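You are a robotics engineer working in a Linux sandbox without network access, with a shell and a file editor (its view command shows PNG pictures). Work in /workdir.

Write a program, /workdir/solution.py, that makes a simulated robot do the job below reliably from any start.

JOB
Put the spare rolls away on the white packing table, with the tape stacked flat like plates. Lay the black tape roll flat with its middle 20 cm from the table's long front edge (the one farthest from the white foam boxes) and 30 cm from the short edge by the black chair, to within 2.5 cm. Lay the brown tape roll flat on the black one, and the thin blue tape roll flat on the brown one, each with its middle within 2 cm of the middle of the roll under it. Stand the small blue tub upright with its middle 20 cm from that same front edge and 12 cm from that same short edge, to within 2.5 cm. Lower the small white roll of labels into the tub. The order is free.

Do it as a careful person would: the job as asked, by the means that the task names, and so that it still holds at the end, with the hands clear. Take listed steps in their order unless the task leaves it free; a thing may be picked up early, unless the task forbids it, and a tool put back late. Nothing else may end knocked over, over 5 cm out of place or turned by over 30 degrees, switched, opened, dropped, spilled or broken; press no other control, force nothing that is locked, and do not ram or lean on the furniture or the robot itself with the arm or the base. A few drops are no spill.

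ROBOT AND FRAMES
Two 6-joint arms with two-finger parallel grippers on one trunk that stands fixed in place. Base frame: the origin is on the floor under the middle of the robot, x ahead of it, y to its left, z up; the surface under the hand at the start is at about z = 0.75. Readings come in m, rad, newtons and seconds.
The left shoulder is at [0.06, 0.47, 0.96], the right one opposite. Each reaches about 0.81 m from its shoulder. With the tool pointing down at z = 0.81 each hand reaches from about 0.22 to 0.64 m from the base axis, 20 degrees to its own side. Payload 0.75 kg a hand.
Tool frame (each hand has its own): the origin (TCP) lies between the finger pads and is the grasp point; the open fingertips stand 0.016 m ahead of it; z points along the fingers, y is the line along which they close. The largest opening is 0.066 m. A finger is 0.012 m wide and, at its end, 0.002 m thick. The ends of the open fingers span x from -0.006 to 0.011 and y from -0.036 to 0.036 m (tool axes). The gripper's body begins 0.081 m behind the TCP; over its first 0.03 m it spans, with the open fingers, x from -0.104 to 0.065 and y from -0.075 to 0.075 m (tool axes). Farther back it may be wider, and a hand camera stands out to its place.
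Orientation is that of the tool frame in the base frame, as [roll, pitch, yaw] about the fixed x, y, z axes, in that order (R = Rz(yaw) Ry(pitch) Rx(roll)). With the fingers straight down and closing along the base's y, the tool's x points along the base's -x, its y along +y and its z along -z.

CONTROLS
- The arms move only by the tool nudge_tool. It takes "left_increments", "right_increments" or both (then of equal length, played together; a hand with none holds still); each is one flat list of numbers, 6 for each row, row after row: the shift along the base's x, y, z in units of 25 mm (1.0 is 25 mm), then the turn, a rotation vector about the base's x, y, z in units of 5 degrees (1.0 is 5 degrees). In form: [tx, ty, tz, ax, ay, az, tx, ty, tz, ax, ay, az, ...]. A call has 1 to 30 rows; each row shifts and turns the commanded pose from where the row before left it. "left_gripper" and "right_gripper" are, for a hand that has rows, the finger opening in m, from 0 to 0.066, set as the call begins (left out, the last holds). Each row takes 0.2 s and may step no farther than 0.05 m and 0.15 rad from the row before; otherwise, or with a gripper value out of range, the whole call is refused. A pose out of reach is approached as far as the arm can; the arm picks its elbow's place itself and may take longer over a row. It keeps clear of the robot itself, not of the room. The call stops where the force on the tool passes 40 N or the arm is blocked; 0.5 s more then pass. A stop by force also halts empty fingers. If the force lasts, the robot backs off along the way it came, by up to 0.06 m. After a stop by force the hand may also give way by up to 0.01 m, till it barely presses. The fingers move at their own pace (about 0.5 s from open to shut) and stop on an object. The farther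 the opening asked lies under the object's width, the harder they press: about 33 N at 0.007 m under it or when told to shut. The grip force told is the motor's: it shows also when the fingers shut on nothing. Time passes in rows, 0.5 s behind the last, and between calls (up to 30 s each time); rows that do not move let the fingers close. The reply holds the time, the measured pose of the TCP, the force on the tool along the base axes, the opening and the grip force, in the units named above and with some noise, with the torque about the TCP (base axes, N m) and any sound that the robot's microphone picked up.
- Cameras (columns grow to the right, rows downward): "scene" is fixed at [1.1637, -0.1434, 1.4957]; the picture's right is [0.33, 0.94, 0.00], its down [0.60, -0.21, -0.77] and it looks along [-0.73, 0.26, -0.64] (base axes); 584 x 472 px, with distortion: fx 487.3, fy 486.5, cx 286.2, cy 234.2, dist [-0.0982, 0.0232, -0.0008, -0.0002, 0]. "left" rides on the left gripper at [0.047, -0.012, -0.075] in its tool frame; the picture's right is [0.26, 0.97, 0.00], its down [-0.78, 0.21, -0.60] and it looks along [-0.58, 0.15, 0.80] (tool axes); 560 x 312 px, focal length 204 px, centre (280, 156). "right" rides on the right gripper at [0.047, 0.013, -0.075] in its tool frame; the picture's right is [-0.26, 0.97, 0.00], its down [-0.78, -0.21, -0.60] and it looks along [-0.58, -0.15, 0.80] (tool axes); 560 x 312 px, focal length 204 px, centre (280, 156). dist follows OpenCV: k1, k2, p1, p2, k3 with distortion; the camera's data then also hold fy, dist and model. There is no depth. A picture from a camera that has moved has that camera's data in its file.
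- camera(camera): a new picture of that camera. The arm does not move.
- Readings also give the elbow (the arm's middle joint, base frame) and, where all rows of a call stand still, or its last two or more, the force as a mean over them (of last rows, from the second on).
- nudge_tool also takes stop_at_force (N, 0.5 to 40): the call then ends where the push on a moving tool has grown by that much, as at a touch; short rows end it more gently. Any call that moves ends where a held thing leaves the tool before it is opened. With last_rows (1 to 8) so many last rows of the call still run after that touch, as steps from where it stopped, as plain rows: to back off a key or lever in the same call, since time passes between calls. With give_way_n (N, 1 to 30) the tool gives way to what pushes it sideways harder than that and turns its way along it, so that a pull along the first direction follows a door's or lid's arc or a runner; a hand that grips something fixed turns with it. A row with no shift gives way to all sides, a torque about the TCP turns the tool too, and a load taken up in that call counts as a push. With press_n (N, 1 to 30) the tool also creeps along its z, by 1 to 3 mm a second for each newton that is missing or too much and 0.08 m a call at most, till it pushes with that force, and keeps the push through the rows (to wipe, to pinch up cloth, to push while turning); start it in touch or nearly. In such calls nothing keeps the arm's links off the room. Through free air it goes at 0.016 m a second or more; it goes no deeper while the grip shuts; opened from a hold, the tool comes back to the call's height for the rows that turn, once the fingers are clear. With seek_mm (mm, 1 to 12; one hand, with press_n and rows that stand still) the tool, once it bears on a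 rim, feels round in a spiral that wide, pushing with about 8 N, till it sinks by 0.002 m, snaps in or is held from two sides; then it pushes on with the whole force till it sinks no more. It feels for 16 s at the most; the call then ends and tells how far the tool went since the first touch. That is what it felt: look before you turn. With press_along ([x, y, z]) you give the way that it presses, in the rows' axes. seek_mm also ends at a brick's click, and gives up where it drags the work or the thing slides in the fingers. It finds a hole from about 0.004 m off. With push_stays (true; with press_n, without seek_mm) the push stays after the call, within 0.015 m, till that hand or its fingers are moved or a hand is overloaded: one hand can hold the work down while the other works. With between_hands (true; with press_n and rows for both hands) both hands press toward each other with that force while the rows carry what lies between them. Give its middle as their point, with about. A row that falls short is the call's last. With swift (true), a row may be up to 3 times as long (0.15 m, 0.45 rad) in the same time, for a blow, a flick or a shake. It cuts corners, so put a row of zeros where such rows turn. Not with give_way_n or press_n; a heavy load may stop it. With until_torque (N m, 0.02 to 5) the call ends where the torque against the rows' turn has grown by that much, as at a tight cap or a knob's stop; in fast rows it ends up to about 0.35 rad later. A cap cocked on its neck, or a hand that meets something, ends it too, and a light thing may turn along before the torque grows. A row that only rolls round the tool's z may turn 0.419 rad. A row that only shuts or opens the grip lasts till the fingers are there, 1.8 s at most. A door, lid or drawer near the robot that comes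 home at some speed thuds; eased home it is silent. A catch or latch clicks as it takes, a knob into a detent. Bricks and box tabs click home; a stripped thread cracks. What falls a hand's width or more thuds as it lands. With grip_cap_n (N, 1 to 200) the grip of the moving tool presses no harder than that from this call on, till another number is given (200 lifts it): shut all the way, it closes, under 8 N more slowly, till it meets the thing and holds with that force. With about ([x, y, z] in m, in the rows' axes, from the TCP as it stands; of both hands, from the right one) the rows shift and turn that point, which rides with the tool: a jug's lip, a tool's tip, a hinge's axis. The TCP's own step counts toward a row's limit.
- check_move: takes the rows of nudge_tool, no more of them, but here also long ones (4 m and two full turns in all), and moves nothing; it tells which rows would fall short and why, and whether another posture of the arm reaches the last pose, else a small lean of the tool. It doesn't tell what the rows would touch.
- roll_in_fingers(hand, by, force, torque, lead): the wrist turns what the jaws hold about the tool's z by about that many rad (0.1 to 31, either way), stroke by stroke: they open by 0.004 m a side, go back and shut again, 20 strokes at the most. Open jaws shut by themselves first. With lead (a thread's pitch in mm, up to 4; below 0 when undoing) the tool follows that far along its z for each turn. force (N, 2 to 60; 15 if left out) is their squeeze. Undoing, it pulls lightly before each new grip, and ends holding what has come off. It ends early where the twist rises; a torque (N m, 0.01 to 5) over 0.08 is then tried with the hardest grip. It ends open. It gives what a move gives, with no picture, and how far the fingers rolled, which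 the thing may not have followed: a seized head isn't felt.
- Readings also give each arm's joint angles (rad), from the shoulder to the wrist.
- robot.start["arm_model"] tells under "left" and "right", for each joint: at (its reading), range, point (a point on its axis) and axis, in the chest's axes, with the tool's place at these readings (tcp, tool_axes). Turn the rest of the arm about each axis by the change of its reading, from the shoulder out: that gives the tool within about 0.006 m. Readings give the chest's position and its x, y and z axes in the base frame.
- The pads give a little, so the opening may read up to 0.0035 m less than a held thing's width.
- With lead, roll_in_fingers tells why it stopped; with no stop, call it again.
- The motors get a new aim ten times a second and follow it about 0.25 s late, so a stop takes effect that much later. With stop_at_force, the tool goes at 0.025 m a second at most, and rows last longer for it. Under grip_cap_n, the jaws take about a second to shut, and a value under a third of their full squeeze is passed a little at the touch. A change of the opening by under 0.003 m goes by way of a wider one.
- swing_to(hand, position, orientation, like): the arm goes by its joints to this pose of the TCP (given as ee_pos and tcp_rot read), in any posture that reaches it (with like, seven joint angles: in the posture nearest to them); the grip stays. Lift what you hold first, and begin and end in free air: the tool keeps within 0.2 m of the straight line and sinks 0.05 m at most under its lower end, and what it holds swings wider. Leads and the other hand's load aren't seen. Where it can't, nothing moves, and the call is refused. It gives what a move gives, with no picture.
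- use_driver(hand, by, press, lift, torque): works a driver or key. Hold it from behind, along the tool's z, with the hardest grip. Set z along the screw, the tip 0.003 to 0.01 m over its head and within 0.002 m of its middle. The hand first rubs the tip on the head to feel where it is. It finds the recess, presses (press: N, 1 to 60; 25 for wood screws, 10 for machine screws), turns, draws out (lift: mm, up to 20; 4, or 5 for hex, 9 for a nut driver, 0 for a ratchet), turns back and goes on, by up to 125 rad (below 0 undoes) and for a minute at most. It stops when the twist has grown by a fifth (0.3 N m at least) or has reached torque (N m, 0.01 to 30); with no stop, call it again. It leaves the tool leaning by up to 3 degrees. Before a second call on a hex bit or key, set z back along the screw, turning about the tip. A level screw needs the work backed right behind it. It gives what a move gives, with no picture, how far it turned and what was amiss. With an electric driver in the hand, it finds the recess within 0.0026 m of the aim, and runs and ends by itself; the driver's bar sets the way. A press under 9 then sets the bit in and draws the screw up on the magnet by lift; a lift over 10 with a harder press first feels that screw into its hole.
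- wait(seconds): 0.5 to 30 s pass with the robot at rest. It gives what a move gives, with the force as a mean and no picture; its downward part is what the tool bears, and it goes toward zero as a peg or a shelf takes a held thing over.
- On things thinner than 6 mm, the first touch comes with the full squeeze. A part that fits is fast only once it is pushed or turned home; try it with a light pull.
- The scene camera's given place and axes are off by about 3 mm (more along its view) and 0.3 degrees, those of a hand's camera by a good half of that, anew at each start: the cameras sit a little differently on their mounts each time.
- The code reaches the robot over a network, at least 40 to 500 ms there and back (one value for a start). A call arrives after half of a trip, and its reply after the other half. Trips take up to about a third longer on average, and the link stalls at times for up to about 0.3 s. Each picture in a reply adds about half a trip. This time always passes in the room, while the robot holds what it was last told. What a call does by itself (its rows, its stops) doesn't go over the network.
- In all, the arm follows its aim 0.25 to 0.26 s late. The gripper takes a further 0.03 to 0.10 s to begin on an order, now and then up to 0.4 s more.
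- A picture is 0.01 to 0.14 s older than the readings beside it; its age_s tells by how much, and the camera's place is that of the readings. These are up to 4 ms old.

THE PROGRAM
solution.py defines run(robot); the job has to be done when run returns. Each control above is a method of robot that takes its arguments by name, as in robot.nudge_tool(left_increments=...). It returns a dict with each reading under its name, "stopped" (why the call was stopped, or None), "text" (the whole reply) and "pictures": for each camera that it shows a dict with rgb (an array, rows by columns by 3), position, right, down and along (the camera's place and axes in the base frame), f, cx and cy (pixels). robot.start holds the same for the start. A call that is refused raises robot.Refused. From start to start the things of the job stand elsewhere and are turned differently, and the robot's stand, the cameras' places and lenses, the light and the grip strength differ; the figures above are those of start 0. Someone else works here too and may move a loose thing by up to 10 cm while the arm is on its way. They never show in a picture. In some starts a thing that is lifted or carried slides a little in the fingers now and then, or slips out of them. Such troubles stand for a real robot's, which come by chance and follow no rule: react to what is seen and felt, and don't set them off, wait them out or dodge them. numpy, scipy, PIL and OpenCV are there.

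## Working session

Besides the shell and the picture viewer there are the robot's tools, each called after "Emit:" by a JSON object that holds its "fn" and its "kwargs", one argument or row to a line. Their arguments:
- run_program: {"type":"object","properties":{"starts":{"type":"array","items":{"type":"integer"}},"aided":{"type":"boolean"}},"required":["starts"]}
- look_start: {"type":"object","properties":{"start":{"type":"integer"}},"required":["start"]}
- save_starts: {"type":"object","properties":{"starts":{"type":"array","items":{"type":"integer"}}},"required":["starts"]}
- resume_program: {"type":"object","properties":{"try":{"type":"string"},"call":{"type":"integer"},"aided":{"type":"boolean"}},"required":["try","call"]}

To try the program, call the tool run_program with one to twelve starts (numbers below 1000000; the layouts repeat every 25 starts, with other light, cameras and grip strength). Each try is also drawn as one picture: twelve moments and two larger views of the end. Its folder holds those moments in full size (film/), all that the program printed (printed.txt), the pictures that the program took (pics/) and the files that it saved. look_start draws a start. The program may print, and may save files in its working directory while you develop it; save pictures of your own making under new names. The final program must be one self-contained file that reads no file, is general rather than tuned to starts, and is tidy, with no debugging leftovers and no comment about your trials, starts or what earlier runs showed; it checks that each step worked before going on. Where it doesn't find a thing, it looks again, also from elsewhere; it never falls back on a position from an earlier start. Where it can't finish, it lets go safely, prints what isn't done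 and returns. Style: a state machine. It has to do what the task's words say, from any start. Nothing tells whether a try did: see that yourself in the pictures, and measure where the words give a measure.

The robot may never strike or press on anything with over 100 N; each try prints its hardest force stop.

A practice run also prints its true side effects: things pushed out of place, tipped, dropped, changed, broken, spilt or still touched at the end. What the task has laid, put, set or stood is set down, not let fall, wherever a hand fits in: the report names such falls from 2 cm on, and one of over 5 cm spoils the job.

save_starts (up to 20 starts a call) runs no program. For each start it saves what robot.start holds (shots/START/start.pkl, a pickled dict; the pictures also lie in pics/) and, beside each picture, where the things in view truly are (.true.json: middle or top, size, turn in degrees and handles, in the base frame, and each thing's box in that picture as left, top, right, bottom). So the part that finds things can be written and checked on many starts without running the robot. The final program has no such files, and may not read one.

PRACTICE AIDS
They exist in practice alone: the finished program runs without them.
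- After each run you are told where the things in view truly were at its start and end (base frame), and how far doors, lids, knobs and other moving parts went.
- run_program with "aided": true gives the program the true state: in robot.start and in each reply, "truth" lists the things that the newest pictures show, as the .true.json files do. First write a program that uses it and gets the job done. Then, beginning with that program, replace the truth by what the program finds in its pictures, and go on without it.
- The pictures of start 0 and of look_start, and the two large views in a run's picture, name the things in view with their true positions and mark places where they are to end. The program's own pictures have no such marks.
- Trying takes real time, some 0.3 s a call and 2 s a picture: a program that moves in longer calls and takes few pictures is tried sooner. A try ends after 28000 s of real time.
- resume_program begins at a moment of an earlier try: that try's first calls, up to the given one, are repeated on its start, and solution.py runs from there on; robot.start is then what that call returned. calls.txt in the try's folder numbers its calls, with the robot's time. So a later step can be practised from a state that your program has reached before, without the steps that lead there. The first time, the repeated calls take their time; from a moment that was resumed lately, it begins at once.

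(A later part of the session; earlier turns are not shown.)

```bash
cd /workdir; cat src/a_vision.py
```

```text
"""Stack three rolls of tape and put a roll of labels into a tub on the packing table.

The scene camera finds the table's edges and the five things. The hand cameras
correct every grasp and every set-down. A state machine picks the next step from
what it sees, so a thing that was moved or that slipped is found and taken again.
"""
from collections import Counter
from dataclasses import dataclass, field, replace
from functools import cache

import cv2
import numpy as np
from scipy.ndimage import gaussian_filter1d, map_coordinates, maximum_filter1d
from scipy.optimize import least_squares
from scipy.spatial.transform import Rotation

UP = np.array([0.0, 0.0, 1.0])
TABLE_Z = 0.75
SEARCH_AREA = ((0.15, 0.82), (-0.5, 0.62))
CELL = 0.01
TUB_FLOOR = 0.004
ABSENT, DOUBTFUL, FOUND, SURE = 0.25, 0.4, 0.55, 0.75     # levels of a fit's quality
MOVED = 0.012           # a thing that is found farther off has moved
EDGE_SHARE = 0.4        # of a line in view, along which the table's edge must show
PLATFORM = np.array([[-0.18, -0.61, 0.79], [0.18, 0.61, 0.84]])


# ---------------------------------------------------------------- geometry

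def turn(vector):
    """Rotation matrix of a rotation vector."""
    return Rotation.from_rotvec(vector).as_matrix()


def turn_vector(matrix):
    return Rotation.from_matrix(matrix).as_rotvec()


def turn_about(axis, angle):
    """Rotation matrices about the x, y or z axis (0, 1 or 2) for any array of angles."""
    i, j = (axis + 1) % 3, (axis + 2) % 3
    matrix = np.zeros(np.shape(angle) + (3, 3))
    matrix[..., axis, axis] = 1
    matrix[..., i, i] = matrix[..., j, j] = np.cos(angle)
    matrix[..., j, i], matrix[..., i, j] = np.sin(angle), -np.sin(angle)
    return matrix


def yaw_matrix(angle):
    return turn_about(2, angle)


def turn_onto(a, b):
    """Shortest rotation that takes the unit vector a to the unit vector b."""
    axis = np.cross(a, b)
    sine = np.linalg.norm(axis)
    return turn(axis / max(sine, 1e-9) * np.arctan2(sine, a @ b))


def unit(v):
    return v / np.maximum(np.linalg.norm(v, axis=-1, keepdims=True), 1e-9)


def ramp(x, zero, one):
    return np.clip((x - zero) / (one - zero), 0.0, 1.0)


def grid(*ranges):
    return np.stack(np.meshgrid(*ranges, indexing="ij"), -1).reshape(-1, len(ranges))


def flat_shifts(reach, step):
    steps = np.arange(-round(reach / step), round(reach / step) + 1) * step
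    return grid(steps, steps, [0.0])


def frame(axes, position):
    """Poses as 4 x 4 matrices."""
    pose = np.zeros(np.broadcast_shapes(np.shape(axes)[:-2], np.shape(position)[:-1]) + (4, 4))
    pose[..., :3, :3], pose[..., :3, 3], pose[..., 3, 3] = axes, position, 1
    return pose


def shifted(pose, shift):
    return frame(pose[..., :3, :3], pose[..., :3, 3] + shift)


def backed_off(pose, distance):
    """A tool pose drawn back along its fingers."""
    return shifted(pose, -distance * pose[..., :3, 2])


def placed_at(pose, points):
    return points @ np.swapaxes(pose[..., :3, :3], -1, -2) + pose[..., None, :3, 3]


def step_between(a, b):
    """Shift and rotation vector from pose a to pose b."""
    return b[:3, 3] - a[:3, 3], turn_vector(b[:3, :3] @ a[:3, :3].T)


def poses_between(a, b, parts):
    shift, rotation = step_between(a, b)
    return frame(turn(parts[:, None] * rotation) @ a[:3, :3], a[:3, 3] + parts[:, None] * shift)


# ---------------------------------------------------------------- the things

@dataclass(frozen=True)
class Shape:
    """An upright solid whose section is a rounded rectangle (a circle for the rolls)."""
    name: str
    colour: str
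    height: float
    radius: float               # of the corners, at the top
    bore: float = 0.0           # inner radius of a roll
    core: float = 0.0           # outer radius of a roll's cardboard core
    straight: tuple = (0.0, 0.0)  # half lengths of the straight sides
    taper: tuple = (0.0, 0.0)   # how much narrower the foot is, on each side

    @property
    def is_round(self):
        return self.straight == (0.0, 0.0)

    @property
    def wall(self):
        return self.radius - self.bore if self.is_round else 0.002

    @property
    def extent(self):
        return float(np.hypot(*self.straight) + self.radius)

    @cache
    def loops(self):
        """Points round the outer edges of the top and of the foot, and their outward normals."""
        half = UP * self.height / 2
        if self.is_round:
            angle = np.linspace(0, 2 * np.pi, 56, endpoint=False)
            normal = np.c_[np.cos(angle), np.sin(angle), 0 * angle]
            return normal * self.radius + half, normal * self.radius - half, normal
        signs = np.array([[1, 1, 0], [-1, 1, 0], [-1, -1, 0], [1, -1, 0]])
        spots, normals = [], []
        for k in range(4):
            for angle in (k + np.linspace(0, 1, 5)) * np.pi / 2:
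                spots.append(signs[k])
                normals.append([np.cos(angle), np.sin(angle), 0.0])
            for part in np.linspace(0, 1, int(self.straight[k % 2] / 0.0035))[1:-1]:
                spots.append(signs[k] + part * (signs[(k + 1) % 4] - signs[k]))
                normals.append(normals[-1])
        spots, normal = np.array(spots), np.array(normals)
        top = spots * [*self.straight, 0] + self.radius * normal
        return top + half, top - spots * [*self.taper, 0] - half, normal


BLACK = Shape("black tape roll", "black", 0.048, 0.0575, bore=0.038, core=0.0413)
BROWN = Shape("brown tape roll", "brown", 0.048, 0.0535, bore=0.038, core=0.038)
BLUE = Shape("blue tape roll", "blue", 0.025, 0.056, bore=0.038, core=0.0413)
LABELS = Shape("roll of labels", "paper", 0.074, 0.027, bore=0.011, core=0.013)
TUB = Shape("blue tub", "navy", 0.088, 0.011, straight=(0.054, 0.028), taper=(0.006, 0.008))
TAPES = (BLACK, BROWN, BLUE)
SHAPES = (*TAPES, TUB, LABELS)


@dataclass
class Thing:
    """A shape at a pose, how much of its edges lay in view, and how well those matched."""
    shape: Shape
    centre: np.ndarray
    axes: np.ndarray = field(default_factory=lambda: np.eye(3))
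    quality: float = 0.0
    shown: float = 0.0
    outline: float = 0.0        # the quality by the edges of its own colour alone

    @property
    def pose(self):
        return frame(self.axes, self.centre)

    def at(self, pose):
        return replace(self, centre=pose[:3, 3], axes=pose[:3, :3])

    @property
    def lean(self):
        return float(np.arccos(np.clip(self.axes[2, 2], -1, 1)))

    @property
    def is_tipped(self):
        return self.lean > 1.2

    @property
    def is_propped(self):
        return self.lean > 0.1 and not self.is_tipped

    def moved(self, rotation, about, shift=0.0):
        return replace(self, centre=about + rotation @ (self.centre - about) + shift,
                       axes=rotation @ self.axes)

    @property
    def foot(self):
        return float(self.hull()[:, 2].min())

    @property
    def top(self):
        return float(self.hull()[:, 2].max())

    def offset_from(self, point):
        return float(np.hypot(*(self.centre[:2] - point[:2])))

    def distance(self, points, hollow=True):
        """Signed distance of points from this thing's wall, or from all of its volume."""
        shape = self.shape
        local = (points - self.centre) @ self.axes
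        down = np.clip(0.5 - local[..., 2:] / shape.height, 0, 1)
        corner = abs(local[..., :2]) - shape.straight + down * shape.taper
        across = (np.linalg.norm(np.maximum(corner, 0), axis=-1)
                  + np.minimum(corner.max(-1), 0) - shape.radius)
        if hollow:
            across = np.maximum(across, -across - shape.wall)
        beyond = abs(local[..., 2]) - shape.height / 2
        return (np.hypot(np.maximum(across, 0), np.maximum(beyond, 0))
                + np.minimum(np.maximum(across, beyond), 0))

    def hull(self):
        return self.centre + np.vstack(self.shape.loops()[:2]) @ self.axes.T

    def gap_to(self, other):
        """The distance between two things' volumes; below 0 where they overlap."""
        gaps = []
        for a, b in ((self, other), (other, self)):
            top, foot = np.split(b.hull(), 2)
            gaps.append(a.distance(np.vstack([top, foot, (top + foot) / 2, b.centre]), hollow=False).min())
        return min(gaps)

    def edges(self, eye):
        """The edges seen from eye, as (colour, points, tangents, way into that colour)."""
        shape, axes = self.shape, self.axes
        if shape.is_round and (eye - self.centre) @ axes[:, 2] < 0:
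            axes = axes * [1, -1, -1]
        eye = (eye - self.centre) @ axes
        top, foot, normal = shape.loops()
        half = UP * shape.height / 2
        along = np.cross(UP, normal)
        facing = np.sum(np.cross(along, top - foot) * (eye - top), 1)
        side = facing > 0
        at_top, at_foot = side != (eye[2] > half[2]), side != (eye[2] < -half[2])
        parts = [(top[at_top], along[at_top]), (foot[at_foot], along[at_foot])]
        for i in np.flatnonzero(side != np.roll(side, -1)):
            j = (i + 1) % len(side)
            w = facing[i] / (facing[i] - facing[j])
            a, b = top[i] + w * (top[j] - top[i]), foot[i] + w * (foot[j] - foot[i])
            steps = np.linspace(0.15, 0.85, int(shape.height / 0.008))[:, None]
            parts.append((a + steps * (b - a), np.tile(unit(b - a), (len(steps), 1))))
        outline, outline_along = (np.vstack(p) for p in zip(*parts))
        if shape is LABELS and not self.is_tipped:      # its shaded side looks like the table
            found = [("paper", top, along, -normal),
                     ("brown", normal * shape.core + half, along, -normal)]
        else:
            found = [(shape.colour, outline, outline_along, -outline)]
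        if shape in TAPES and unit(eye - half)[2] > 0.3:
            upper, lower = normal * shape.bore + half, normal * shape.bore - half
            through = lower + (eye - lower) * shape.height / (eye[2] + half[2])
            far = np.hypot(*through.T[:2]) < shape.bore - 0.004
            through = upper + (upper - eye) * shape.height / max(eye[2] - half[2], 1e-3)
            near = np.hypot(*through.T[:2]) < shape.bore
            if self.lean > 0.15 or self.centre[2] - half[2] < TABLE_Z + 0.02:   # else a like core may lie below
                found.append(("brown", lower[far], along[far], normal[far]))
            if shape is BROWN:
                found.append(("dim", upper[~near], along[~near], -normal[~near]))
                found.append(("brown", upper[near], along[near], normal[near]))
            elif shape is BLACK:
                found.append(("brown", normal * shape.core + half, along, -normal))
            else:
                found.append(("blue", normal * shape.core + half, along, normal))
        result = []
        for colour, p, tangent, hint in found:
            across = unit(np.cross(tangent, eye - p))
            across *= np.sign(np.sum(across * hint, 1))[:, None]
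            result.append((colour, self.centre + p @ axes.T, tangent @ axes.T, across @ axes.T))
        return result


def standing(shape, xy, foot=TABLE_Z, yaw=0.0):
    return Thing(shape, np.array([xy[0], xy[1], foot + shape.height / 2]), yaw_matrix(yaw))


def rests_on(thing, under):
    """Whether a roll lies flat on another one, or the labels are down in the tub."""
    if under.shape is TUB:
        return (thing.shape is LABELS and under.lean < 0.3 and thing.foot < under.top - 0.03
                and under.distance(thing.centre, hollow=False) < 0)
    return (thing.lean < 0.15 and abs(thing.foot - under.top) < 0.012
            and thing.offset_from(under.centre) < under.shape.radius)


def clashes(thing, other):
    """Whether two things overlap more than real ones can; a propped roll may hook over a rim."""
    slack = 0.018 if thing.is_propped or other.is_propped else 0.009
    return not (rests_on(thing, other) or rests_on(other, thing)) and thing.gap_to(other) < -slack


# ---------------------------------------------------------------- pictures

COLOURS = ("black", "brown", "blue", "navy", "paper", "dim")


class Picture:
    """A camera picture, white-balanced on the table, with a soft mask for each colour."""

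    def __init__(self, shot):
        self.eye = np.array(shot["position"], float)
        self.axes = Rotation.from_matrix([shot["right"], shot["down"], shot["along"]]).as_matrix()
        self.focal = np.array([shot["f"], shot.get("fy", shot["f"])])
        self.middle = np.array([shot["cx"], shot["cy"]]) - 0.5
        self.distortion = np.array(shot.get("dist", np.zeros(5)), float)
        rgb = cv2.GaussianBlur(np.asarray(shot["rgb"], np.float32), (0, 0), 0.6)
        self.size = np.array(rgb.shape[1::-1])
        self.hidden = np.zeros(rgb.shape[:2], np.uint8)
        self.tone = rgb / self.table_white(rgb)
        r, g, b = np.moveaxis(self.tone, 2, 0)
        light = (r + g + b) / 3
        warmth = (r - b) / (r + b + 0.1)
        hue = (g - r) / (np.maximum(b - r, 0) + 0.02)
        bluish = ramp(-warmth, 0.05, 0.14)
        masks = {
            "black": ramp(light, 0.6, 0.42) * ramp(abs(warmth), 0.17, 0.1),
            "brown": ramp(warmth, 0.07, 0.15),
            "blue": bluish * ramp(hue, 0.12, 0.22) * ramp(hue, 0.75, 0.55),
            "navy": bluish * ramp(hue, 0.24, 0.14),
            "paper": np.max([ramp(light + 4 * warmth, 1.02, 1.2) * ramp(light, 0.55, 0.7),
                             ramp(warmth, 0.015, 0.04) * ramp(warmth, 0.16, 0.11) * ramp(light, 0.3, 0.45),
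                             ramp(rgb.min(2), 240, 250)], 0),
            "dim": ramp(light, 0.48, 0.3),
        }
        self.masks = np.stack([masks[name] for name in COLOURS])
        # Shade tints both sides of an edge alike, so edges also go by the step in warmth.
        self.levels = np.stack([masks[name] * (1 - 2 * warmth) if name in ("blue", "navy") else
                                masks[name] + 4 * np.clip(warmth, -0.06, 0.07) * (name == "brown")
                                for name in COLOURS])
        self.light, self.green = light, g - (r + b) / 2
        self.glare = cv2.erode((rgb.min(2) > 240).astype(np.uint8), np.ones((5, 5), np.uint8)) > 0
        self.bare = (light > 0.45) & (abs(warmth) < 0.08)

    def correct(self, motion):
        """Move the camera to where it truly is."""
        self.eye, self.axes = placed_at(motion, self.eye[None])[0], self.axes @ motion[:3, :3].T

    def table_white(self, rgb):
        spots = grid(np.arange(0.22, 0.8, 0.005), np.arange(-0.3, 0.75, 0.005), [TABLE_Z])
        pixels = self.project(spots)
        u, v = np.unique(np.round(pixels[self.shows(pixels)]).astype(int), axis=0).T
        seen = rgb[v, u] if len(u) > 200 else rgb.reshape(-1, 3)
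        light = seen.min(1)
        return np.maximum(np.median(seen[light >= 0.8 * np.percentile(light, 95)], 0), 1.0)

    def project(self, points):
        x, y, depth = np.moveaxis((points - self.eye) @ self.axes.T, -1, 0)
        depth = np.maximum(depth, 2e-3)
        x, y = x / depth, y / depth
        k1, k2, p1, p2, k3 = self.distortion
        r2 = np.minimum(x * x + y * y, 1.2)
        gain = 1 + r2 * (k1 + r2 * (k2 + r2 * k3))
        bent = np.stack([x * gain + 2 * p1 * x * y + p2 * (r2 + 2 * x * x),
                         y * gain + 2 * p2 * x * y + p1 * (r2 + 2 * y * y)], -1)
        return bent * self.focal + self.middle

    def cell(self, pixels):
        u, v = np.moveaxis(np.clip(np.round(pixels), 0, self.size - 1).astype(int), -1, 0)
        return v, u

    def shows(self, pixels, hidden=None):
        inside = np.all((pixels > 2) & (pixels < self.size - 3), -1)
        return inside & ((self.hidden if hidden is None else hidden)[self.cell(pixels)] == 0)

    def washes_out(self, pixels, colour):
        """Where an edge of white paper is lost in an overexposed patch."""
        return self.glare[self.cell(pixels)] & (colour == COLOURS.index("paper"))

    def cover(self, mask, points, margin=2):
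        """Paint the convex body spanned by points into mask."""
        outline = cv2.convexHull(np.clip(self.project(points), -4000, 4000).astype(np.int32))
        cv2.fillConvexPoly(mask, outline, 1)
        cv2.polylines(mask, [outline], True, 1, 2 * margin + 1)

    def pixel_size(self, point):
        return float(np.linalg.norm(point - self.eye) / self.focal[0])

    def off_table(self, things, margin=2):
        """Mask of what the robot, its platform and the things hide of the table."""
        mask = self.hidden.copy()
        platform = grid(*PLATFORM.T)
        for body in [np.vstack([platform, platform + 0.02 * UP])] + [thing.hull() for thing in things]:
            self.cover(mask, body, margin)
        return mask

    def hidden_from(self, thing, others):
        """Mask of what the robot and the other things hide of this thing."""
        mask = self.hidden.copy()
        for other in others:
            apart = other.centre - thing.centre
            if np.hypot(*apart[:2]) < 0.04:
                in_front = other.shape is LABELS or (apart[2] > 0 and thing.shape is not LABELS)
            else:
                in_front = apart[:2] @ (self.eye - (other.centre + thing.centre) / 2)[:2] > 0
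            if in_front:
                self.cover(mask, other.hull(), 1)
        return mask


# ---------------------------------------------------------------- fitting things to pictures

def edge_table(picture, thing):
    """All edge samples of a thing in flat arrays: colour index, point, tangent, inward way."""
    edges = thing.edges(picture.eye)
    colour = np.concatenate([np.full(len(p), COLOURS.index(c)) for c, p, _, _ in edges])
    return (colour, *(np.vstack([edge[k] for edge in edges]) for k in (1, 2, 3)))


def blend(match, seen, colour):
    """One figure for how well the edges match: every colour that is in view must show."""
    of_colour = colour[:, None] == np.unique(colour)
    shown = (1.0 * seen) @ of_colour
    share = ((match * seen) @ of_colour + 0.6) / (shown + 3)
    weight = shown / (shown + 4) + 0.01
    return np.exp(np.sum(weight * np.log(share), -1) / weight.sum(-1))


def scan(picture, thing, shifts, hidden):
    """The best of the given shifts of a thing, by the colours on both sides of its edges."""
    colour, points, _, inward = (column[::2] for column in edge_table(picture, thing))
    offset = inward * max(0.004, 1.5 * picture.pixel_size(thing.centre))
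    points = points + shifts[:, None]
    inner, outer = picture.project(points + offset), picture.project(points - offset)
    seen = picture.shows(inner, hidden) & picture.shows(outer, hidden)
    seen &= ~picture.washes_out((inner + outer) / 2, colour)
    match = picture.masks[(colour, *picture.cell(inner))]
    match = match * (1 - 0.8 * picture.masks[(colour, *picture.cell(outer))])
    score = blend(match, seen, colour)
    best = np.argmax(score * np.exp(-np.sum(shifts ** 2, 1) / 0.12 ** 2))
    return replace(thing, centre=thing.centre + shifts[best], quality=float(score[best]))


def measure_edges(picture, thing, hidden, reach):
    """Look across each edge for the colour step: points, normals, offsets (px), strengths."""
    colour, points, tangent, inward = edge_table(picture, thing)
    pixels = picture.project(points)
    normal = unit(picture.project(points + 1e-4 * tangent) - pixels)[:, ::-1] * [1, -1]
    normal *= np.sign(np.sum(normal * (picture.project(points + 1e-4 * inward) - pixels), 1))[:, None]
    pad = 4 if picture.pixel_size(thing.centre) < 0.0015 else 3
    steps = np.arange(-int(2 * reach) - pad, int(2 * reach) + pad + 1) / 2
    line = pixels[:, None] + steps[:, None] * normal[:, None]
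    where = [line[..., 1], line[..., 0]]
    tone = np.stack([map_coordinates(picture.tone[..., k], where, order=1, mode="nearest")
                     for k in range(3)], -1)
    slope = np.linalg.norm(np.gradient(tone, axis=1), axis=2)
    slope = gaussian_filter1d(slope, 0.8, axis=1)
    level = picture.levels[(colour[:, None], *picture.cell(line))]
    match = np.clip(level[:, 2 * pad:] - level[:, :-2 * pad], 0, 1)
    match *= picture.shows(line[:, pad:-pad], hidden)
    before, here, after = (slope[:, pad + k:len(steps) - pad + k] for k in (-1, 0, 1))
    match *= (here >= before) & (here >= after)
    best = np.argmax(match * np.sqrt(here) * np.exp(-0.7 * (steps[pad:-pad] / reach) ** 2), 1)
    pick = np.arange(len(best)), best
    bend = np.minimum(before[pick] - 2 * here[pick] + after[pick], -1e-6)
    offset = steps[pad:-pad][best] + np.clip(0.25 * (before[pick] - after[pick]) / bend, -0.3, 0.3)
    seen = picture.shows(pixels, hidden) & ~picture.washes_out(pixels, colour)
    return colour, points, normal, offset, ramp(match[pick], 0.1, 0.5), seen


def refine(picture, thing, hidden, prior, spread, pivot=None):
    """Fit a pose to the edges.

    spread tells how far it may be from prior: along and about the axes of pivot,
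    which by default are the base's axes at the thing's middle.
    """
    pivot = frame(np.eye(3), prior.centre) if pivot is None else pivot
    axes, spread = pivot[:3, :3], np.maximum(spread, 1e-6)
    fine = max(1.0, 0.0012 / picture.pixel_size(thing.centre))
    for reach in np.array([5, 4, 3, 2.5, 2, 2, 1.5]) * fine:
        colour, points, normal, offset, strength, seen = measure_edges(picture, thing, hidden, max(reach, 2))
        pixels = picture.project(points)
        moved = thing.pose @ np.linalg.inv(prior.pose) @ pivot
        ways = [*axes.T, *(np.cross(axis, points - moved[:3, 3]) for axis in axes.T)]
        slopes = np.stack([np.sum((picture.project(points + 1e-5 * w) - pixels) * normal, 1)
                           for w in ways], 1) / 1e-5
        strayed = (np.array(step_between(pivot, moved)) @ axes).ravel()
        step = np.zeros(6)
        for _ in range(4):
            weight = strength * seen / (1 + ((offset - slopes @ step) / (0.35 * reach)) ** 2) / 4
            normal_matrix = (slopes.T * weight) @ slopes + np.diag(spread ** -2)
            step = np.linalg.solve(normal_matrix, (slopes.T * weight) @ offset - strayed / spread ** 2)
        thing = thing.moved(turn(axes @ step[3:]), moved[:3, 3], axes @ step[:3])
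    match = strength * ramp(abs(offset - slopes @ step), 1.0 + 0.8 * fine, 0.8 + 0.4 * fine)
    own = colour == COLOURS.index(thing.shape.colour)
    return replace(thing, quality=float(blend(match, seen, colour)), shown=float(seen.mean()),
                   outline=float(blend(match, seen & own, colour)))
```

```bash
cd /workdir; cat src/b_scene.py src/c_arm.py
```

```text
# ---------------------------------------------------------------- reading the scene

@dataclass
class Table:
    """The corner between the front edge and the short edge on the robot's right."""
    corner: np.ndarray
    yaw: float

    def spot(self, from_front, from_short):
        return self.corner + yaw_matrix(self.yaw) @ [from_front, from_short, 0.0]

    def margin(self, points):
        """How far points lie inside of these two edges."""
        return np.min(((points - self.corner) @ yaw_matrix(self.yaw))[..., :2], -1)


def edge_steps(picture, hidden, yaw, axis, places, span):
    """Step from floor to table across lines: one row for each place, nan where hidden."""
    axes = yaw_matrix(yaw)
    points = places[:, None, None] * axes[:, axis] + span[:, None] * axes[:, 1 - axis] + UP * TABLE_Z
    pixels = picture.project(points)
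    inward = 1.2 * unit(picture.project(points + 1e-3 * axes[:, axis]) - pixels)

    def across(image, width):
        inner, outer = (map_coordinates(image, [p[..., 1], p[..., 0]], order=1, mode="nearest")
                        for p in (pixels + width * inward, pixels - width * inward))
        return inner - outer

    # The table is brighter than the floor and, in the robot's shadow too, less green.
    greener = gaussian_filter1d(across(picture.green, 1.5), 2, axis=1)
    step = across(picture.light, 1) - 8 * greener
    step *= picture.bare[picture.cell(pixels + 3 * inward)]
    return np.where(picture.shows(pixels, hidden), step, np.nan)


def find_table(pictures, things):
    """The innermost long straight steps toward the robot and toward its right, or None.

    Each of the two edges is taken from the first of the pictures that shows it.
    """
    places = np.arange(0.05, 0.45, 0.002), np.arange(-0.62, 0.1, 0.002)
    spans = np.arange(-0.2, 0.9, 0.01), np.arange(0.22, 0.8, 0.005)
    yaws = np.radians(np.arange(-10, 10.1, 1.0))
    masks = [picture.off_table(things) for picture in pictures]

    @cache
    def support(view, axis, yaw):
        """For each place, the share of the line on which a step shows, and its mean height."""
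        step = edge_steps(pictures[view], masks[view], yaw, axis, places[axis], spans[axis])
        shown = np.isfinite(step).sum(1) + 8
        return np.nansum([ramp(step, 0.03, 0.11), np.clip(step, 0, 0.4)], 2) / shown

    def shows(view, axis):
        return any(support(view, axis, yaw)[0].max() > EDGE_SHARE for yaw in yaws)

    views = [next((view for view in range(len(pictures)) if shows(view, axis)), None) for axis in (0, 1)]
    if None in views:
        return None

    def sharpness(yaw):
        return sum(np.prod(support(view, axis, yaw), 0).max() for axis, view in enumerate(views))

    yaw = max(max(yaws, key=sharpness) + np.radians(np.arange(-0.75, 0.8, 0.125)), key=sharpness)
    corner = []
    for axis, view in enumerate(views):
        share, strength = support(view, axis, yaw)
        if share.max() < EDGE_SHARE:
            return None
        inner_end = places[axis][share > 0.75 * share.max()][-1]
        near = np.flatnonzero(abs(places[axis] - inner_end + 0.002) < 0.013)
        weight = np.maximum(strength[near] - 0.7 * strength[near].max(), 0)
        corner.append(weight @ places[axis][near] / weight.sum())
    return Table(yaw_matrix(yaw) @ [*corner, TABLE_Z], float(yaw))


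def fit_near(picture, guess, others, reach):
    """Fit a thing within reach of a guess; its height stays, and its lean unless it is propped up."""
    hidden = picture.hidden_from(guess, others)
    found = scan(picture, guess, flat_shifts(reach, 0.005), hidden)
    lean = 0.15 if guess.is_propped else 0.0
    yaw = 0.2 if guess.lean > 0.1 or not guess.shape.is_round else 0.0
    return refine(picture, found, hidden, found, [0.05, 0.05, lean / 50, lean, lean, yaw])


def in_view(picture, thing, others):
    """The share of a thing's edges that the picture can show."""
    pixels = picture.project(edge_table(picture, thing)[1])
    return picture.shows(pixels, picture.hidden_from(thing, others)).mean()


def best_first(things):
    return sorted(things, key=lambda thing: -thing.quality)


def search_table(picture, table, shape, postures, others):
    """Look all over the table for a shape in the given postures; the few best fits."""
    tell = picture.masks[COLOURS.index("brown" if shape is BLACK else shape.colour)]
    total = cv2.integral(tell * (picture.hidden == 0))
    anchors = grid(*(np.arange(low, high, 0.05) for low, high in SEARCH_AREA), [TABLE_Z])
    anchors = anchors[table.margin(anchors) > -0.01] if table else anchors
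    box = grid([-0.025, 0.025], [-0.025, 0.025], [0, shape.height])
    pixels = picture.project(anchors[:, None] + box)
    (v0, u0), (v1, u1) = picture.cell(pixels.min(1)), picture.cell(pixels.max(1))
    share = (total[v1, u1] - total[v0, u1] - total[v1, u0] + total[v0, u0]) / ((v1 - v0) * (u1 - u0) + 1)
    guesses = []
    for anchor in anchors[share > 0.03]:
        hidden = picture.hidden_from(standing(shape, anchor), others)
        rested = [Thing(shape, anchor - UP * Thing(shape, np.zeros(3), axes).foot, axes) for axes in postures]
        fits = [scan(picture, thing, flat_shifts(0.025, 0.00625), hidden) for thing in rested]
        guesses += best_first(fits)[:2]
    guesses = [guess for guess in best_first(guesses)[:30] if in_view(picture, guess, others) > 0.35]
    return [fit_near(picture, guess, others, 0.01) for guess in guesses[:8]]


def postures(shape, upset):
    """How a shape may rest: upright or, after a fall, leaning or on its side."""
    if not upset:
        return [yaw_matrix(a) for a in np.radians([0] if shape.is_round else np.arange(0, 180, 15))]
    leans = [[0, np.pi / 2, 0]]
    if shape in TAPES:
        leans += [[0, lean, 0] for lean in (0.3, 0.55, 0.85, 1.15)]
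    tipped = [turn(lean) for lean in leans]
    if shape is TUB:
        tipped.append(turn([np.pi / 2, 0, 0]))
    return [yaw_matrix(a) @ axes for axes in tipped for a in np.radians(np.arange(0, 360, 20))]


def find_thing(picture, table, shape, last, others):
    """The best pose of one shape among the others: where it last was, on or in them, or anywhere."""
    def possible(thing):
        return thing.shown > 0.1 and not any(clashes(thing, other) for other in others)

    def best(found):
        return max(filter(possible, found), key=lambda thing: thing.quality + 0.2 * thing.shown,
                   default=None)

    found = [fit_near(picture, last, others, 0.01)] if last else []
    if found and found[0].quality > SURE and possible(found[0]):
        return found[0]
    if last and last.foot > TABLE_Z + 0.015:
        found.append(fit_near(picture, last, [], 0.11))
    for other in others:
        if shape is LABELS and other.shape is TUB:
            feet = [other.foot + TUB_FLOOR]
        elif shape in TAPES and other.shape in TAPES:
            feet = [other.top, other.foot - shape.height]
        else:
            continue
        fits = [fit_near(picture, standing(shape, other.centre, foot), others, 0.045)
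                for foot in feet if foot > TABLE_Z - 0.005]
        found += [fit for fit in fits if rests_on(fit, other) or rests_on(other, fit)]
    for upset in (False, True):
        thing = best(found)
        if thing and thing.quality > (FOUND if upset else SURE):
            break
        found += [thing for thing in search_table(picture, table, shape, postures(shape, upset), others)
                  if thing.shown > 0.35]
    thing = best(found)
    return thing if thing and thing.quality > DOUBTFUL else None


def seems_gone(picture, thing, others):
    """Whether a thing's place is in view without its outline, which shows in the arm's shade too."""
    if in_view(picture, thing, others) < 0.5:
        return False
    fit = fit_near(picture, thing, others, 0.01)
    return max(fit.quality, fit.outline) < ABSENT or fit.offset_from(thing.centre) > MOVED


def find_unmoved(picture, shapes, last):
    """The known things, but of the given shapes only those that plainly show where they last were."""
    things = {}
    for shape, thing in last.items():
        if shape not in shapes:
            things[shape] = thing
            continue
        fit = fit_near(picture, thing, [other for other in last.values() if other is not thing], 0.01)
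        if fit.quality > SURE and fit.shown > 0.1 and fit.offset_from(thing.centre) < 0.02:
            things[shape] = fit
    return things


def under_its_load(roll, last, things):
    """A roll whose load still lies at the same height went wherever that went; else None."""
    for shape in TAPES:
        if shape in last and shape in things and things[shape].shown and rests_on(last[shape], roll):
            shift = things[shape].centre - last[shape].centre
            if abs(shift[2]) < 0.005 and things[shape].lean < 0.1:
                return roll.at(shifted(roll.pose, shift)) if np.linalg.norm(shift) > 0.02 else roll
    return None


def find_things(picture, table, shapes, last):
    """The given shapes in a picture; one that is hidden stays where it last was, with nothing shown.

    Of those that have to be sought, the upper ones come first. A second round
    follows a change, since it then knows better what hides what.
    """
    things = find_unmoved(picture, shapes, last)
    sought = sorted((shape for shape in shapes if shape not in things),
                    key=lambda shape: -last[shape].foot if shape in last else 0)
    for _ in range(2):
        for shape in sought:
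            hint = things.pop(shape, None) or last.get(shape)
            others = list(things.values())
            if shape in last and (roll := under_its_load(last[shape], last, things)):
                things[shape] = roll
            elif hint and in_view(picture, hint, others) < 0.2:
                things[shape] = replace(hint, shown=0.0)
            elif thing := find_thing(picture, table, shape, hint, others):
                things[shape] = thing
        if not changes(last, things):
            break
    return things


def changes(before, after):
    """The shapes that came, went or moved."""
    return [shape for shape in SHAPES if (shape in before) != (shape in after) or shape in before
            and np.linalg.norm(before[shape].centre - after[shape].centre) > MOVED]


def find_clutter(picture, table, things):
    """Over a grid on the table, the distance from whatever else shows there (below 0 inside it)."""
    hidden = picture.off_table(things, 5)
    xs, ys = (np.arange(low, high + 0.1, CELL) for low, high in SEARCH_AREA)
    spots = grid(xs, ys, [TABLE_Z + 0.01])
    pixels = picture.project(spots)
    covered = cv2.erode((~picture.bare).astype(np.uint8), np.ones((3, 3), np.uint8))
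    taken = picture.shows(pixels, hidden) & (covered[picture.cell(pixels)] > 0) & (table.margin(spots) > 0.03)
    taken = taken.reshape(len(xs), len(ys)).astype(np.uint8)
    outside, inside = (cv2.distanceTransform(mask, cv2.DIST_L2, 5) for mask in (1 - taken, taken))
    return np.clip(CELL * (outside - inside), -0.1, 1.0)


def fit_close_up(picture, guess, others, shifts, spread, pivot=None):
    """Fit a thing to a hand camera's picture; what the picture leaves open stays as guessed."""
    hidden = picture.hidden_from(guess, others)
    thing = scan(picture, guess, shifts, hidden)
    for _ in range(2):
        thing = refine(picture, thing, hidden, guess, spread, pivot)
    return thing


# ---------------------------------------------------------------- the arms

# One finger's outer corners in the tool frame, with y counted from half the opening.
FINGER_WEDGE = np.array([[-0.002, -0.002, 0.017], [0.011, -0.002, 0.017], [0.011, 0.001, 0.017],
                         [-0.002, 0.001, 0.017], [0.02, 0.003, -0.031], [0.02, 0.026, -0.031],
                         [-0.012, 0.026, -0.031], [-0.021, 0.006, -0.056], [-0.021, 0.028, -0.056],
                         [0.02, 0.028, -0.062], [0.02, 0.007, -0.062], [0.0, 0.007, -0.075]])
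FINGER_KNUCKLE = np.array([[x, y, z] for y in (0.005, 0.028) for x, z in
                           ((0.02, -0.036), (0.026, -0.043), (0.0285, -0.05), (0.026, -0.056),
                            (0.021, -0.06), (0.0, -0.075), (0.0, -0.04))])
HAND_BOXES = (grid([-0.035, 0.035], [-0.078, 0.078], [-0.075, -0.125]),
              grid([-0.107, 0.07], [-0.035, 0.035], [-0.075, -0.15]),
              grid([-0.045, 0.045], [-0.04, 0.04], [-0.12, -0.23]))
TOOL_IN_WRIST = np.array([[0.0, 0.0, 1.0], [0.0, 1.0, 0.0], [-1.0, 0.0, 0.0]])
# Joints: waist, lift of the upper arm, bend of the elbow, then the wrist's roll, pitch and twist.
FRICTION = np.array([0.003, 0.02, 0.009, 0.002, 0.004, 0.002])      # how far each trails its aim
JOINT_RANGE = np.array([[-3.0, 0.16, 0.1, -3.0, 0.1, -3.0], [3.0, 3.0, 2.85, 3.0, 2.19, 3.0]])
ERROR_SPREAD = np.r_[np.radians([1, 0.7, 0.7, 3, 2, 3]), 0.01, 0.01]
LONGEST_REACH = 0.598
WIDE_OPEN = 0.066
TRAVEL_Z = 1.0
ROW_UNITS = np.array([[0.025], [np.radians(5)]])
ROWS_PER_CALL = 30


def on_both_fingers(points, opening):
    return [(points + [0, opening / 2, 0]) * [1, side, 1] for side in (1, -1)]


class Arm:
    """One arm. Its poses are given in the scene camera's frame.

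    The joints' readings are off by errors that the hand camera's sightings reveal,
    and the joints trail their aims, so every aim leads by the friction and the sag.
    """

    def __init__(self, robot, side):
        self.robot, self.side = robot, side
        model = robot.start["arm_model"][side]
        points = np.array([*model["point"], model["tcp"]]) + robot.start["chest position"]
        self.shoulder = points[1]
        self.upper, self.fore, self.hand = np.linalg.norm(np.diff(points[1::2], axis=0), axis=1)
        self.outward = np.sign(self.shoulder[1])
        self.errors = np.zeros(8)       # six joint errors, and the shift to the scene camera's frame
        self.sightings = []
        self.parked = False
        self.take(robot.start)
        self.aim_here()

    def take(self, reply):
        axes = Rotation.from_euler("xyz", reply[self.side + "_tcp_rot"]).as_matrix()
        self.reading = frame(axes, reply[self.side + "_ee_pos"])
        self.joints = self.solve(self.reading)
        self.gap = reply[self.side + "_finger_gap"]

    def aim_here(self):
        """At the start and after a stop, the robot's aim is the pose that it has got to."""
        self.aim, self.heading, self.sag = self.reading, np.zeros(6), np.zeros(6)

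    # -- geometry

    def forward(self, joints):
        waist, lift, bend, roll, pitch, twist = np.moveaxis(joints, -1, 0)
        upper = yaw_matrix(waist) @ turn_about(1, -lift)
        fore = upper @ turn_about(1, bend)
        axes = fore @ turn_about(0, roll) @ turn_about(1, pitch) @ turn_about(0, twist) @ TOOL_IN_WRIST
        return frame(axes, self.shoulder + self.upper * upper[..., 0] + self.fore * fore[..., 0]
                     + self.hand * axes[..., 2])

    def wrist_from_shoulder(self, pose):
        return backed_off(pose, self.hand)[..., :3, 3] - self.shoulder

    def solve(self, pose, limit=0.605):
        """Joints for tool poses; a wrist beyond the limit is drawn in at the same height."""
        x, y, z = np.moveaxis(self.wrist_from_shoulder(pose), -1, 0)
        out = np.minimum(np.hypot(x, y), np.sqrt(np.maximum(limit ** 2 - z * z, 0.01)))
        cosine = (out * out + z * z - self.upper ** 2 - self.fore ** 2) / (2 * self.upper * self.fore)
        waist, bend = np.arctan2(y, x), np.arccos(np.clip(cosine, -1, 1))
        lift = np.arctan2(z, out) + np.arctan2(self.fore * np.sin(bend),
                                               self.upper + self.fore * np.cos(bend))
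        m = turn_about(1, lift - bend) @ yaw_matrix(-waist) @ pose[..., :3, :3] @ TOOL_IN_WRIST.T
        return np.stack([waist, lift, bend, np.arctan2(m[..., 1, 0], -m[..., 2, 0]),
                         np.arccos(np.clip(m[..., 0, 0], -1, 1)),
                         np.arctan2(m[..., 0, 1], m[..., 0, 2])], -1)

    def true_pose(self, joints, errors):
        return shifted(self.forward(joints + errors[:6]), np.r_[errors[6:], 0])

    @property
    def pose(self):
        return self.true_pose(self.joints, self.errors)

    def joints_for(self, pose):
        return self.solve(shifted(pose, -np.r_[self.errors[6:], 0]), LONGEST_REACH) - self.errors[:6]

    def strain(self, pose):
        """How awkward tool poses are for this arm; infinite where it cannot take them."""
        _, lift, _, roll, pitch, twist = np.moveaxis(self.joints_for(pose), -1, 0)
        reach = np.linalg.norm(self.wrist_from_shoulder(pose) - np.r_[self.errors[6:], 0], axis=-1)
        room = np.linalg.norm(pose[..., :2, 3] - self.shoulder[:2], axis=-1)
        limits = np.stack([(reach - 0.545) / 0.048, (0.24 - room) / 0.07, (0.28 - lift) / 0.095,
                           (pitch - 1.9) / 0.22, (0.7 - pitch) / 0.35, (abs(roll) - 0.8) / 0.8,
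                           (abs(twist) - 2.2) / 0.65])
        tilt = np.arccos(np.clip(-pose[..., 2, 2], -1, 1))
        cost = np.sum(np.maximum(limits, 0) ** 2, 0) + 0.8 * tilt ** 2 + 0.1 * roll ** 2 + 0.03 * twist ** 2
        return np.where(limits.max(0) > 1, np.inf, cost)

    def crosswise(self, point):
        """The yaw of a line through point that lies square to the arm."""
        x, y, _ = point - self.shoulder
        return np.arctan2(y, x) + np.pi / 2

    def finger_parts(self):
        return [placed_at(self.pose, finger) for part in (FINGER_WEDGE, FINGER_KNUCKLE)
                for finger in on_both_fingers(part, self.gap)]

    def body_parts(self):
        """Convex bodies that enclose the whole arm."""
        waist, lift = self.joints[:2]
        elbow = self.shoulder + self.upper * (yaw_matrix(waist) @ turn_about(1, -lift))[:, 0]
        chain = self.shoulder - 0.1 * UP, self.shoulder, elbow, backed_off(self.pose, self.hand)[:3, 3]
        ball = 0.06 * unit(grid(*[[-1.0, 0.0, 1.0]] * 3))
        links = [np.vstack([a + ball, b + ball]) for a, b in zip(chain, chain[1:])]
        return links + [placed_at(self.pose, box) for box in HAND_BOXES] + self.finger_parts()

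    # -- the hand camera

    def picture(self):
        picture = Picture(self.robot.camera(camera=self.side)["pictures"][self.side])
        picture.correct(self.pose @ np.linalg.inv(self.reading))
        for part in self.finger_parts():
            picture.cover(picture.hidden, part, 4)
        return picture

    def calibrate(self, picture, pairs):
        """Fit the errors to all things seen so far; pairs hold (seen by the hand, known)."""
        before = self.pose
        for seen, known in pairs:
            loose = {TUB: [0.005, 0.005, 0.003, 0.03, 0.03, 0.06],
                     LABELS: [0.003, 0.003, 0.003, 0.08, 0.08, np.inf]}
            spread = np.array(loose.get(seen.shape, [0.003, 0.003, 0.002, 0.015, 0.015, np.inf]))
            self.sightings.append((self.joints, np.linalg.inv(before) @ seen.pose, known.pose,
                                   spread / seen.shown))
        if not pairs:
            return
        joints, in_tool, known, spread = (np.array(column) for column in zip(*self.sightings))

        def misfit(scaled):
            seen = self.true_pose(joints, scaled * ERROR_SPREAD) @ in_tool
            turned = turn_vector(seen[:, :3, :3] @ np.swapaxes(known[:, :3, :3], 1, 2))
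            return np.r_[scaled, (np.c_[seen[:, :3, 3] - known[:, :3, 3], turned] / spread).ravel()]

        self.errors = least_squares(misfit, self.errors / ERROR_SPREAD, loss="soft_l1").x * ERROR_SPREAD
        picture.correct(self.pose @ np.linalg.inv(before))

    # -- moving

    def send(self, aims, opening=None):
        """Play the aims as rows. False if the robot refused them or stopped on the way."""
        poses = [self.aim]
        for aim in aims:
            shift, rotation = step_between(poses[-1], aim)
            parts = int(max(np.linalg.norm(shift) / 0.048, np.linalg.norm(rotation) / 0.145)) + 1
            poses += list(poses_between(poses[-1], aim, np.arange(1, parts + 1) / parts))
        grip = {} if opening is None else {self.side + "_gripper": opening}
        for first in range(0, len(poses) - 1, ROWS_PER_CALL):
            part = poses[first:first + ROWS_PER_CALL + 1]
            rows = np.array(list(map(step_between, part, part[1:]))) / ROW_UNITS
            try:
                reply = self.robot.nudge_tool(**{self.side + "_increments": rows.ravel().tolist()}, **grip)
            except self.robot.Refused:
                return False
            self.take(reply)
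            self.aim = part[-1]
            if reply["stopped"] or "out of reach" in reply["text"]:
                self.aim_here()
                return False
        return True

    def aim_for(self, joints):
        return self.forward(np.clip(joints + self.sag + self.heading * FRICTION, *JOINT_RANGE))

    def drive(self, path, free=True):
        """Go through joint readings. In free air the miss at the end tells the sag."""
        aims, anchor = [], self.joints
        for joints in path:
            moving = abs(joints - anchor) > 0.002
            self.heading = np.where(moving, np.sign(joints - anchor), self.heading)
            anchor = np.where(moving, joints, anchor)
            aims.append(self.aim_for(joints))
        self.parked = False
        if not self.send(aims):
            return False
        if free:
            self.sag = np.clip(self.sag + path[-1] - self.joints, -0.12, 0.12)
        return True

    def go(self, *poses, pace=0.02, free=True):
        """Go in straight lines, at pace metres a row."""
        path, last = [], self.pose
        for pose in poses:
            shift, rotation = step_between(last, pose)
            rows = int(max(np.linalg.norm(shift), 0.25 * np.linalg.norm(rotation)) / pace) + 1
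            path += list(self.joints_for(poses_between(last, pose, np.arange(1, rows + 1) / rows)))
            last = pose
        return self.drive(path, free)

    def miss(self, pose):
        return pose[:3, 3] - self.pose[:3, 3]

    def settle(self, pose, within=0.0025):
        """Go to a pose in free air and correct what is left; a miss that stays tells of a touch."""
        sag, miss = self.sag, np.inf
        for _ in range(4):
            if not self.go(pose, pace=0.015):
                return False
            before, miss = miss, np.linalg.norm(self.miss(pose))
            if miss > max(0.8 * before, 0.012):
                self.sag = sag
                return False
            if miss < within:
                break
        return miss < 0.008

    def swing(self, joints):
        """Turn the joints evenly; for the long ways high above the table."""
        change = joints - self.joints
        shift, _ = step_between(self.reading, self.forward(joints))
        rows = int(max(abs(change).max(), abs(change[0] - change[5]), 3 * np.linalg.norm(shift)) / 0.12) + 1
        return self.drive(self.joints + np.outer(np.arange(1, rows + 1) / rows, change))

    def high_above(self, pose):
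        return shifted(pose, UP * max(TRAVEL_Z - pose[2, 3], 0))

    def travel(self, pose):
        """Go up, across and down to a pose."""
        if self.pose[2, 3] < TRAVEL_Z - 0.03 and not self.go(self.high_above(self.pose), pace=0.035):
            return False
        return self.swing(self.joints_for(self.high_above(pose))) and self.go(pose, pace=0.03)

    def pointing_down(self, waist, out, height):
        axes = yaw_matrix(waist)
        position = self.shoulder + out * axes[:, 0] + UP * (height - self.shoulder[2])
        return frame(axes * [-1, 1, -1], position)

    def park(self):
        """Fold the arm beside the robot, out of the scene camera's and the other arm's way."""
        if not self.parked:
            self.parked = self.travel(self.pointing_down(self.outward * 1.45, 0.22, TRAVEL_Z + 0.03))
        return self.parked

    def grip(self, opening):
        """Set the fingers, with the arm at ease where it stands."""
        return self.send([self.aim_for(self.joints)] * 4, opening)
```

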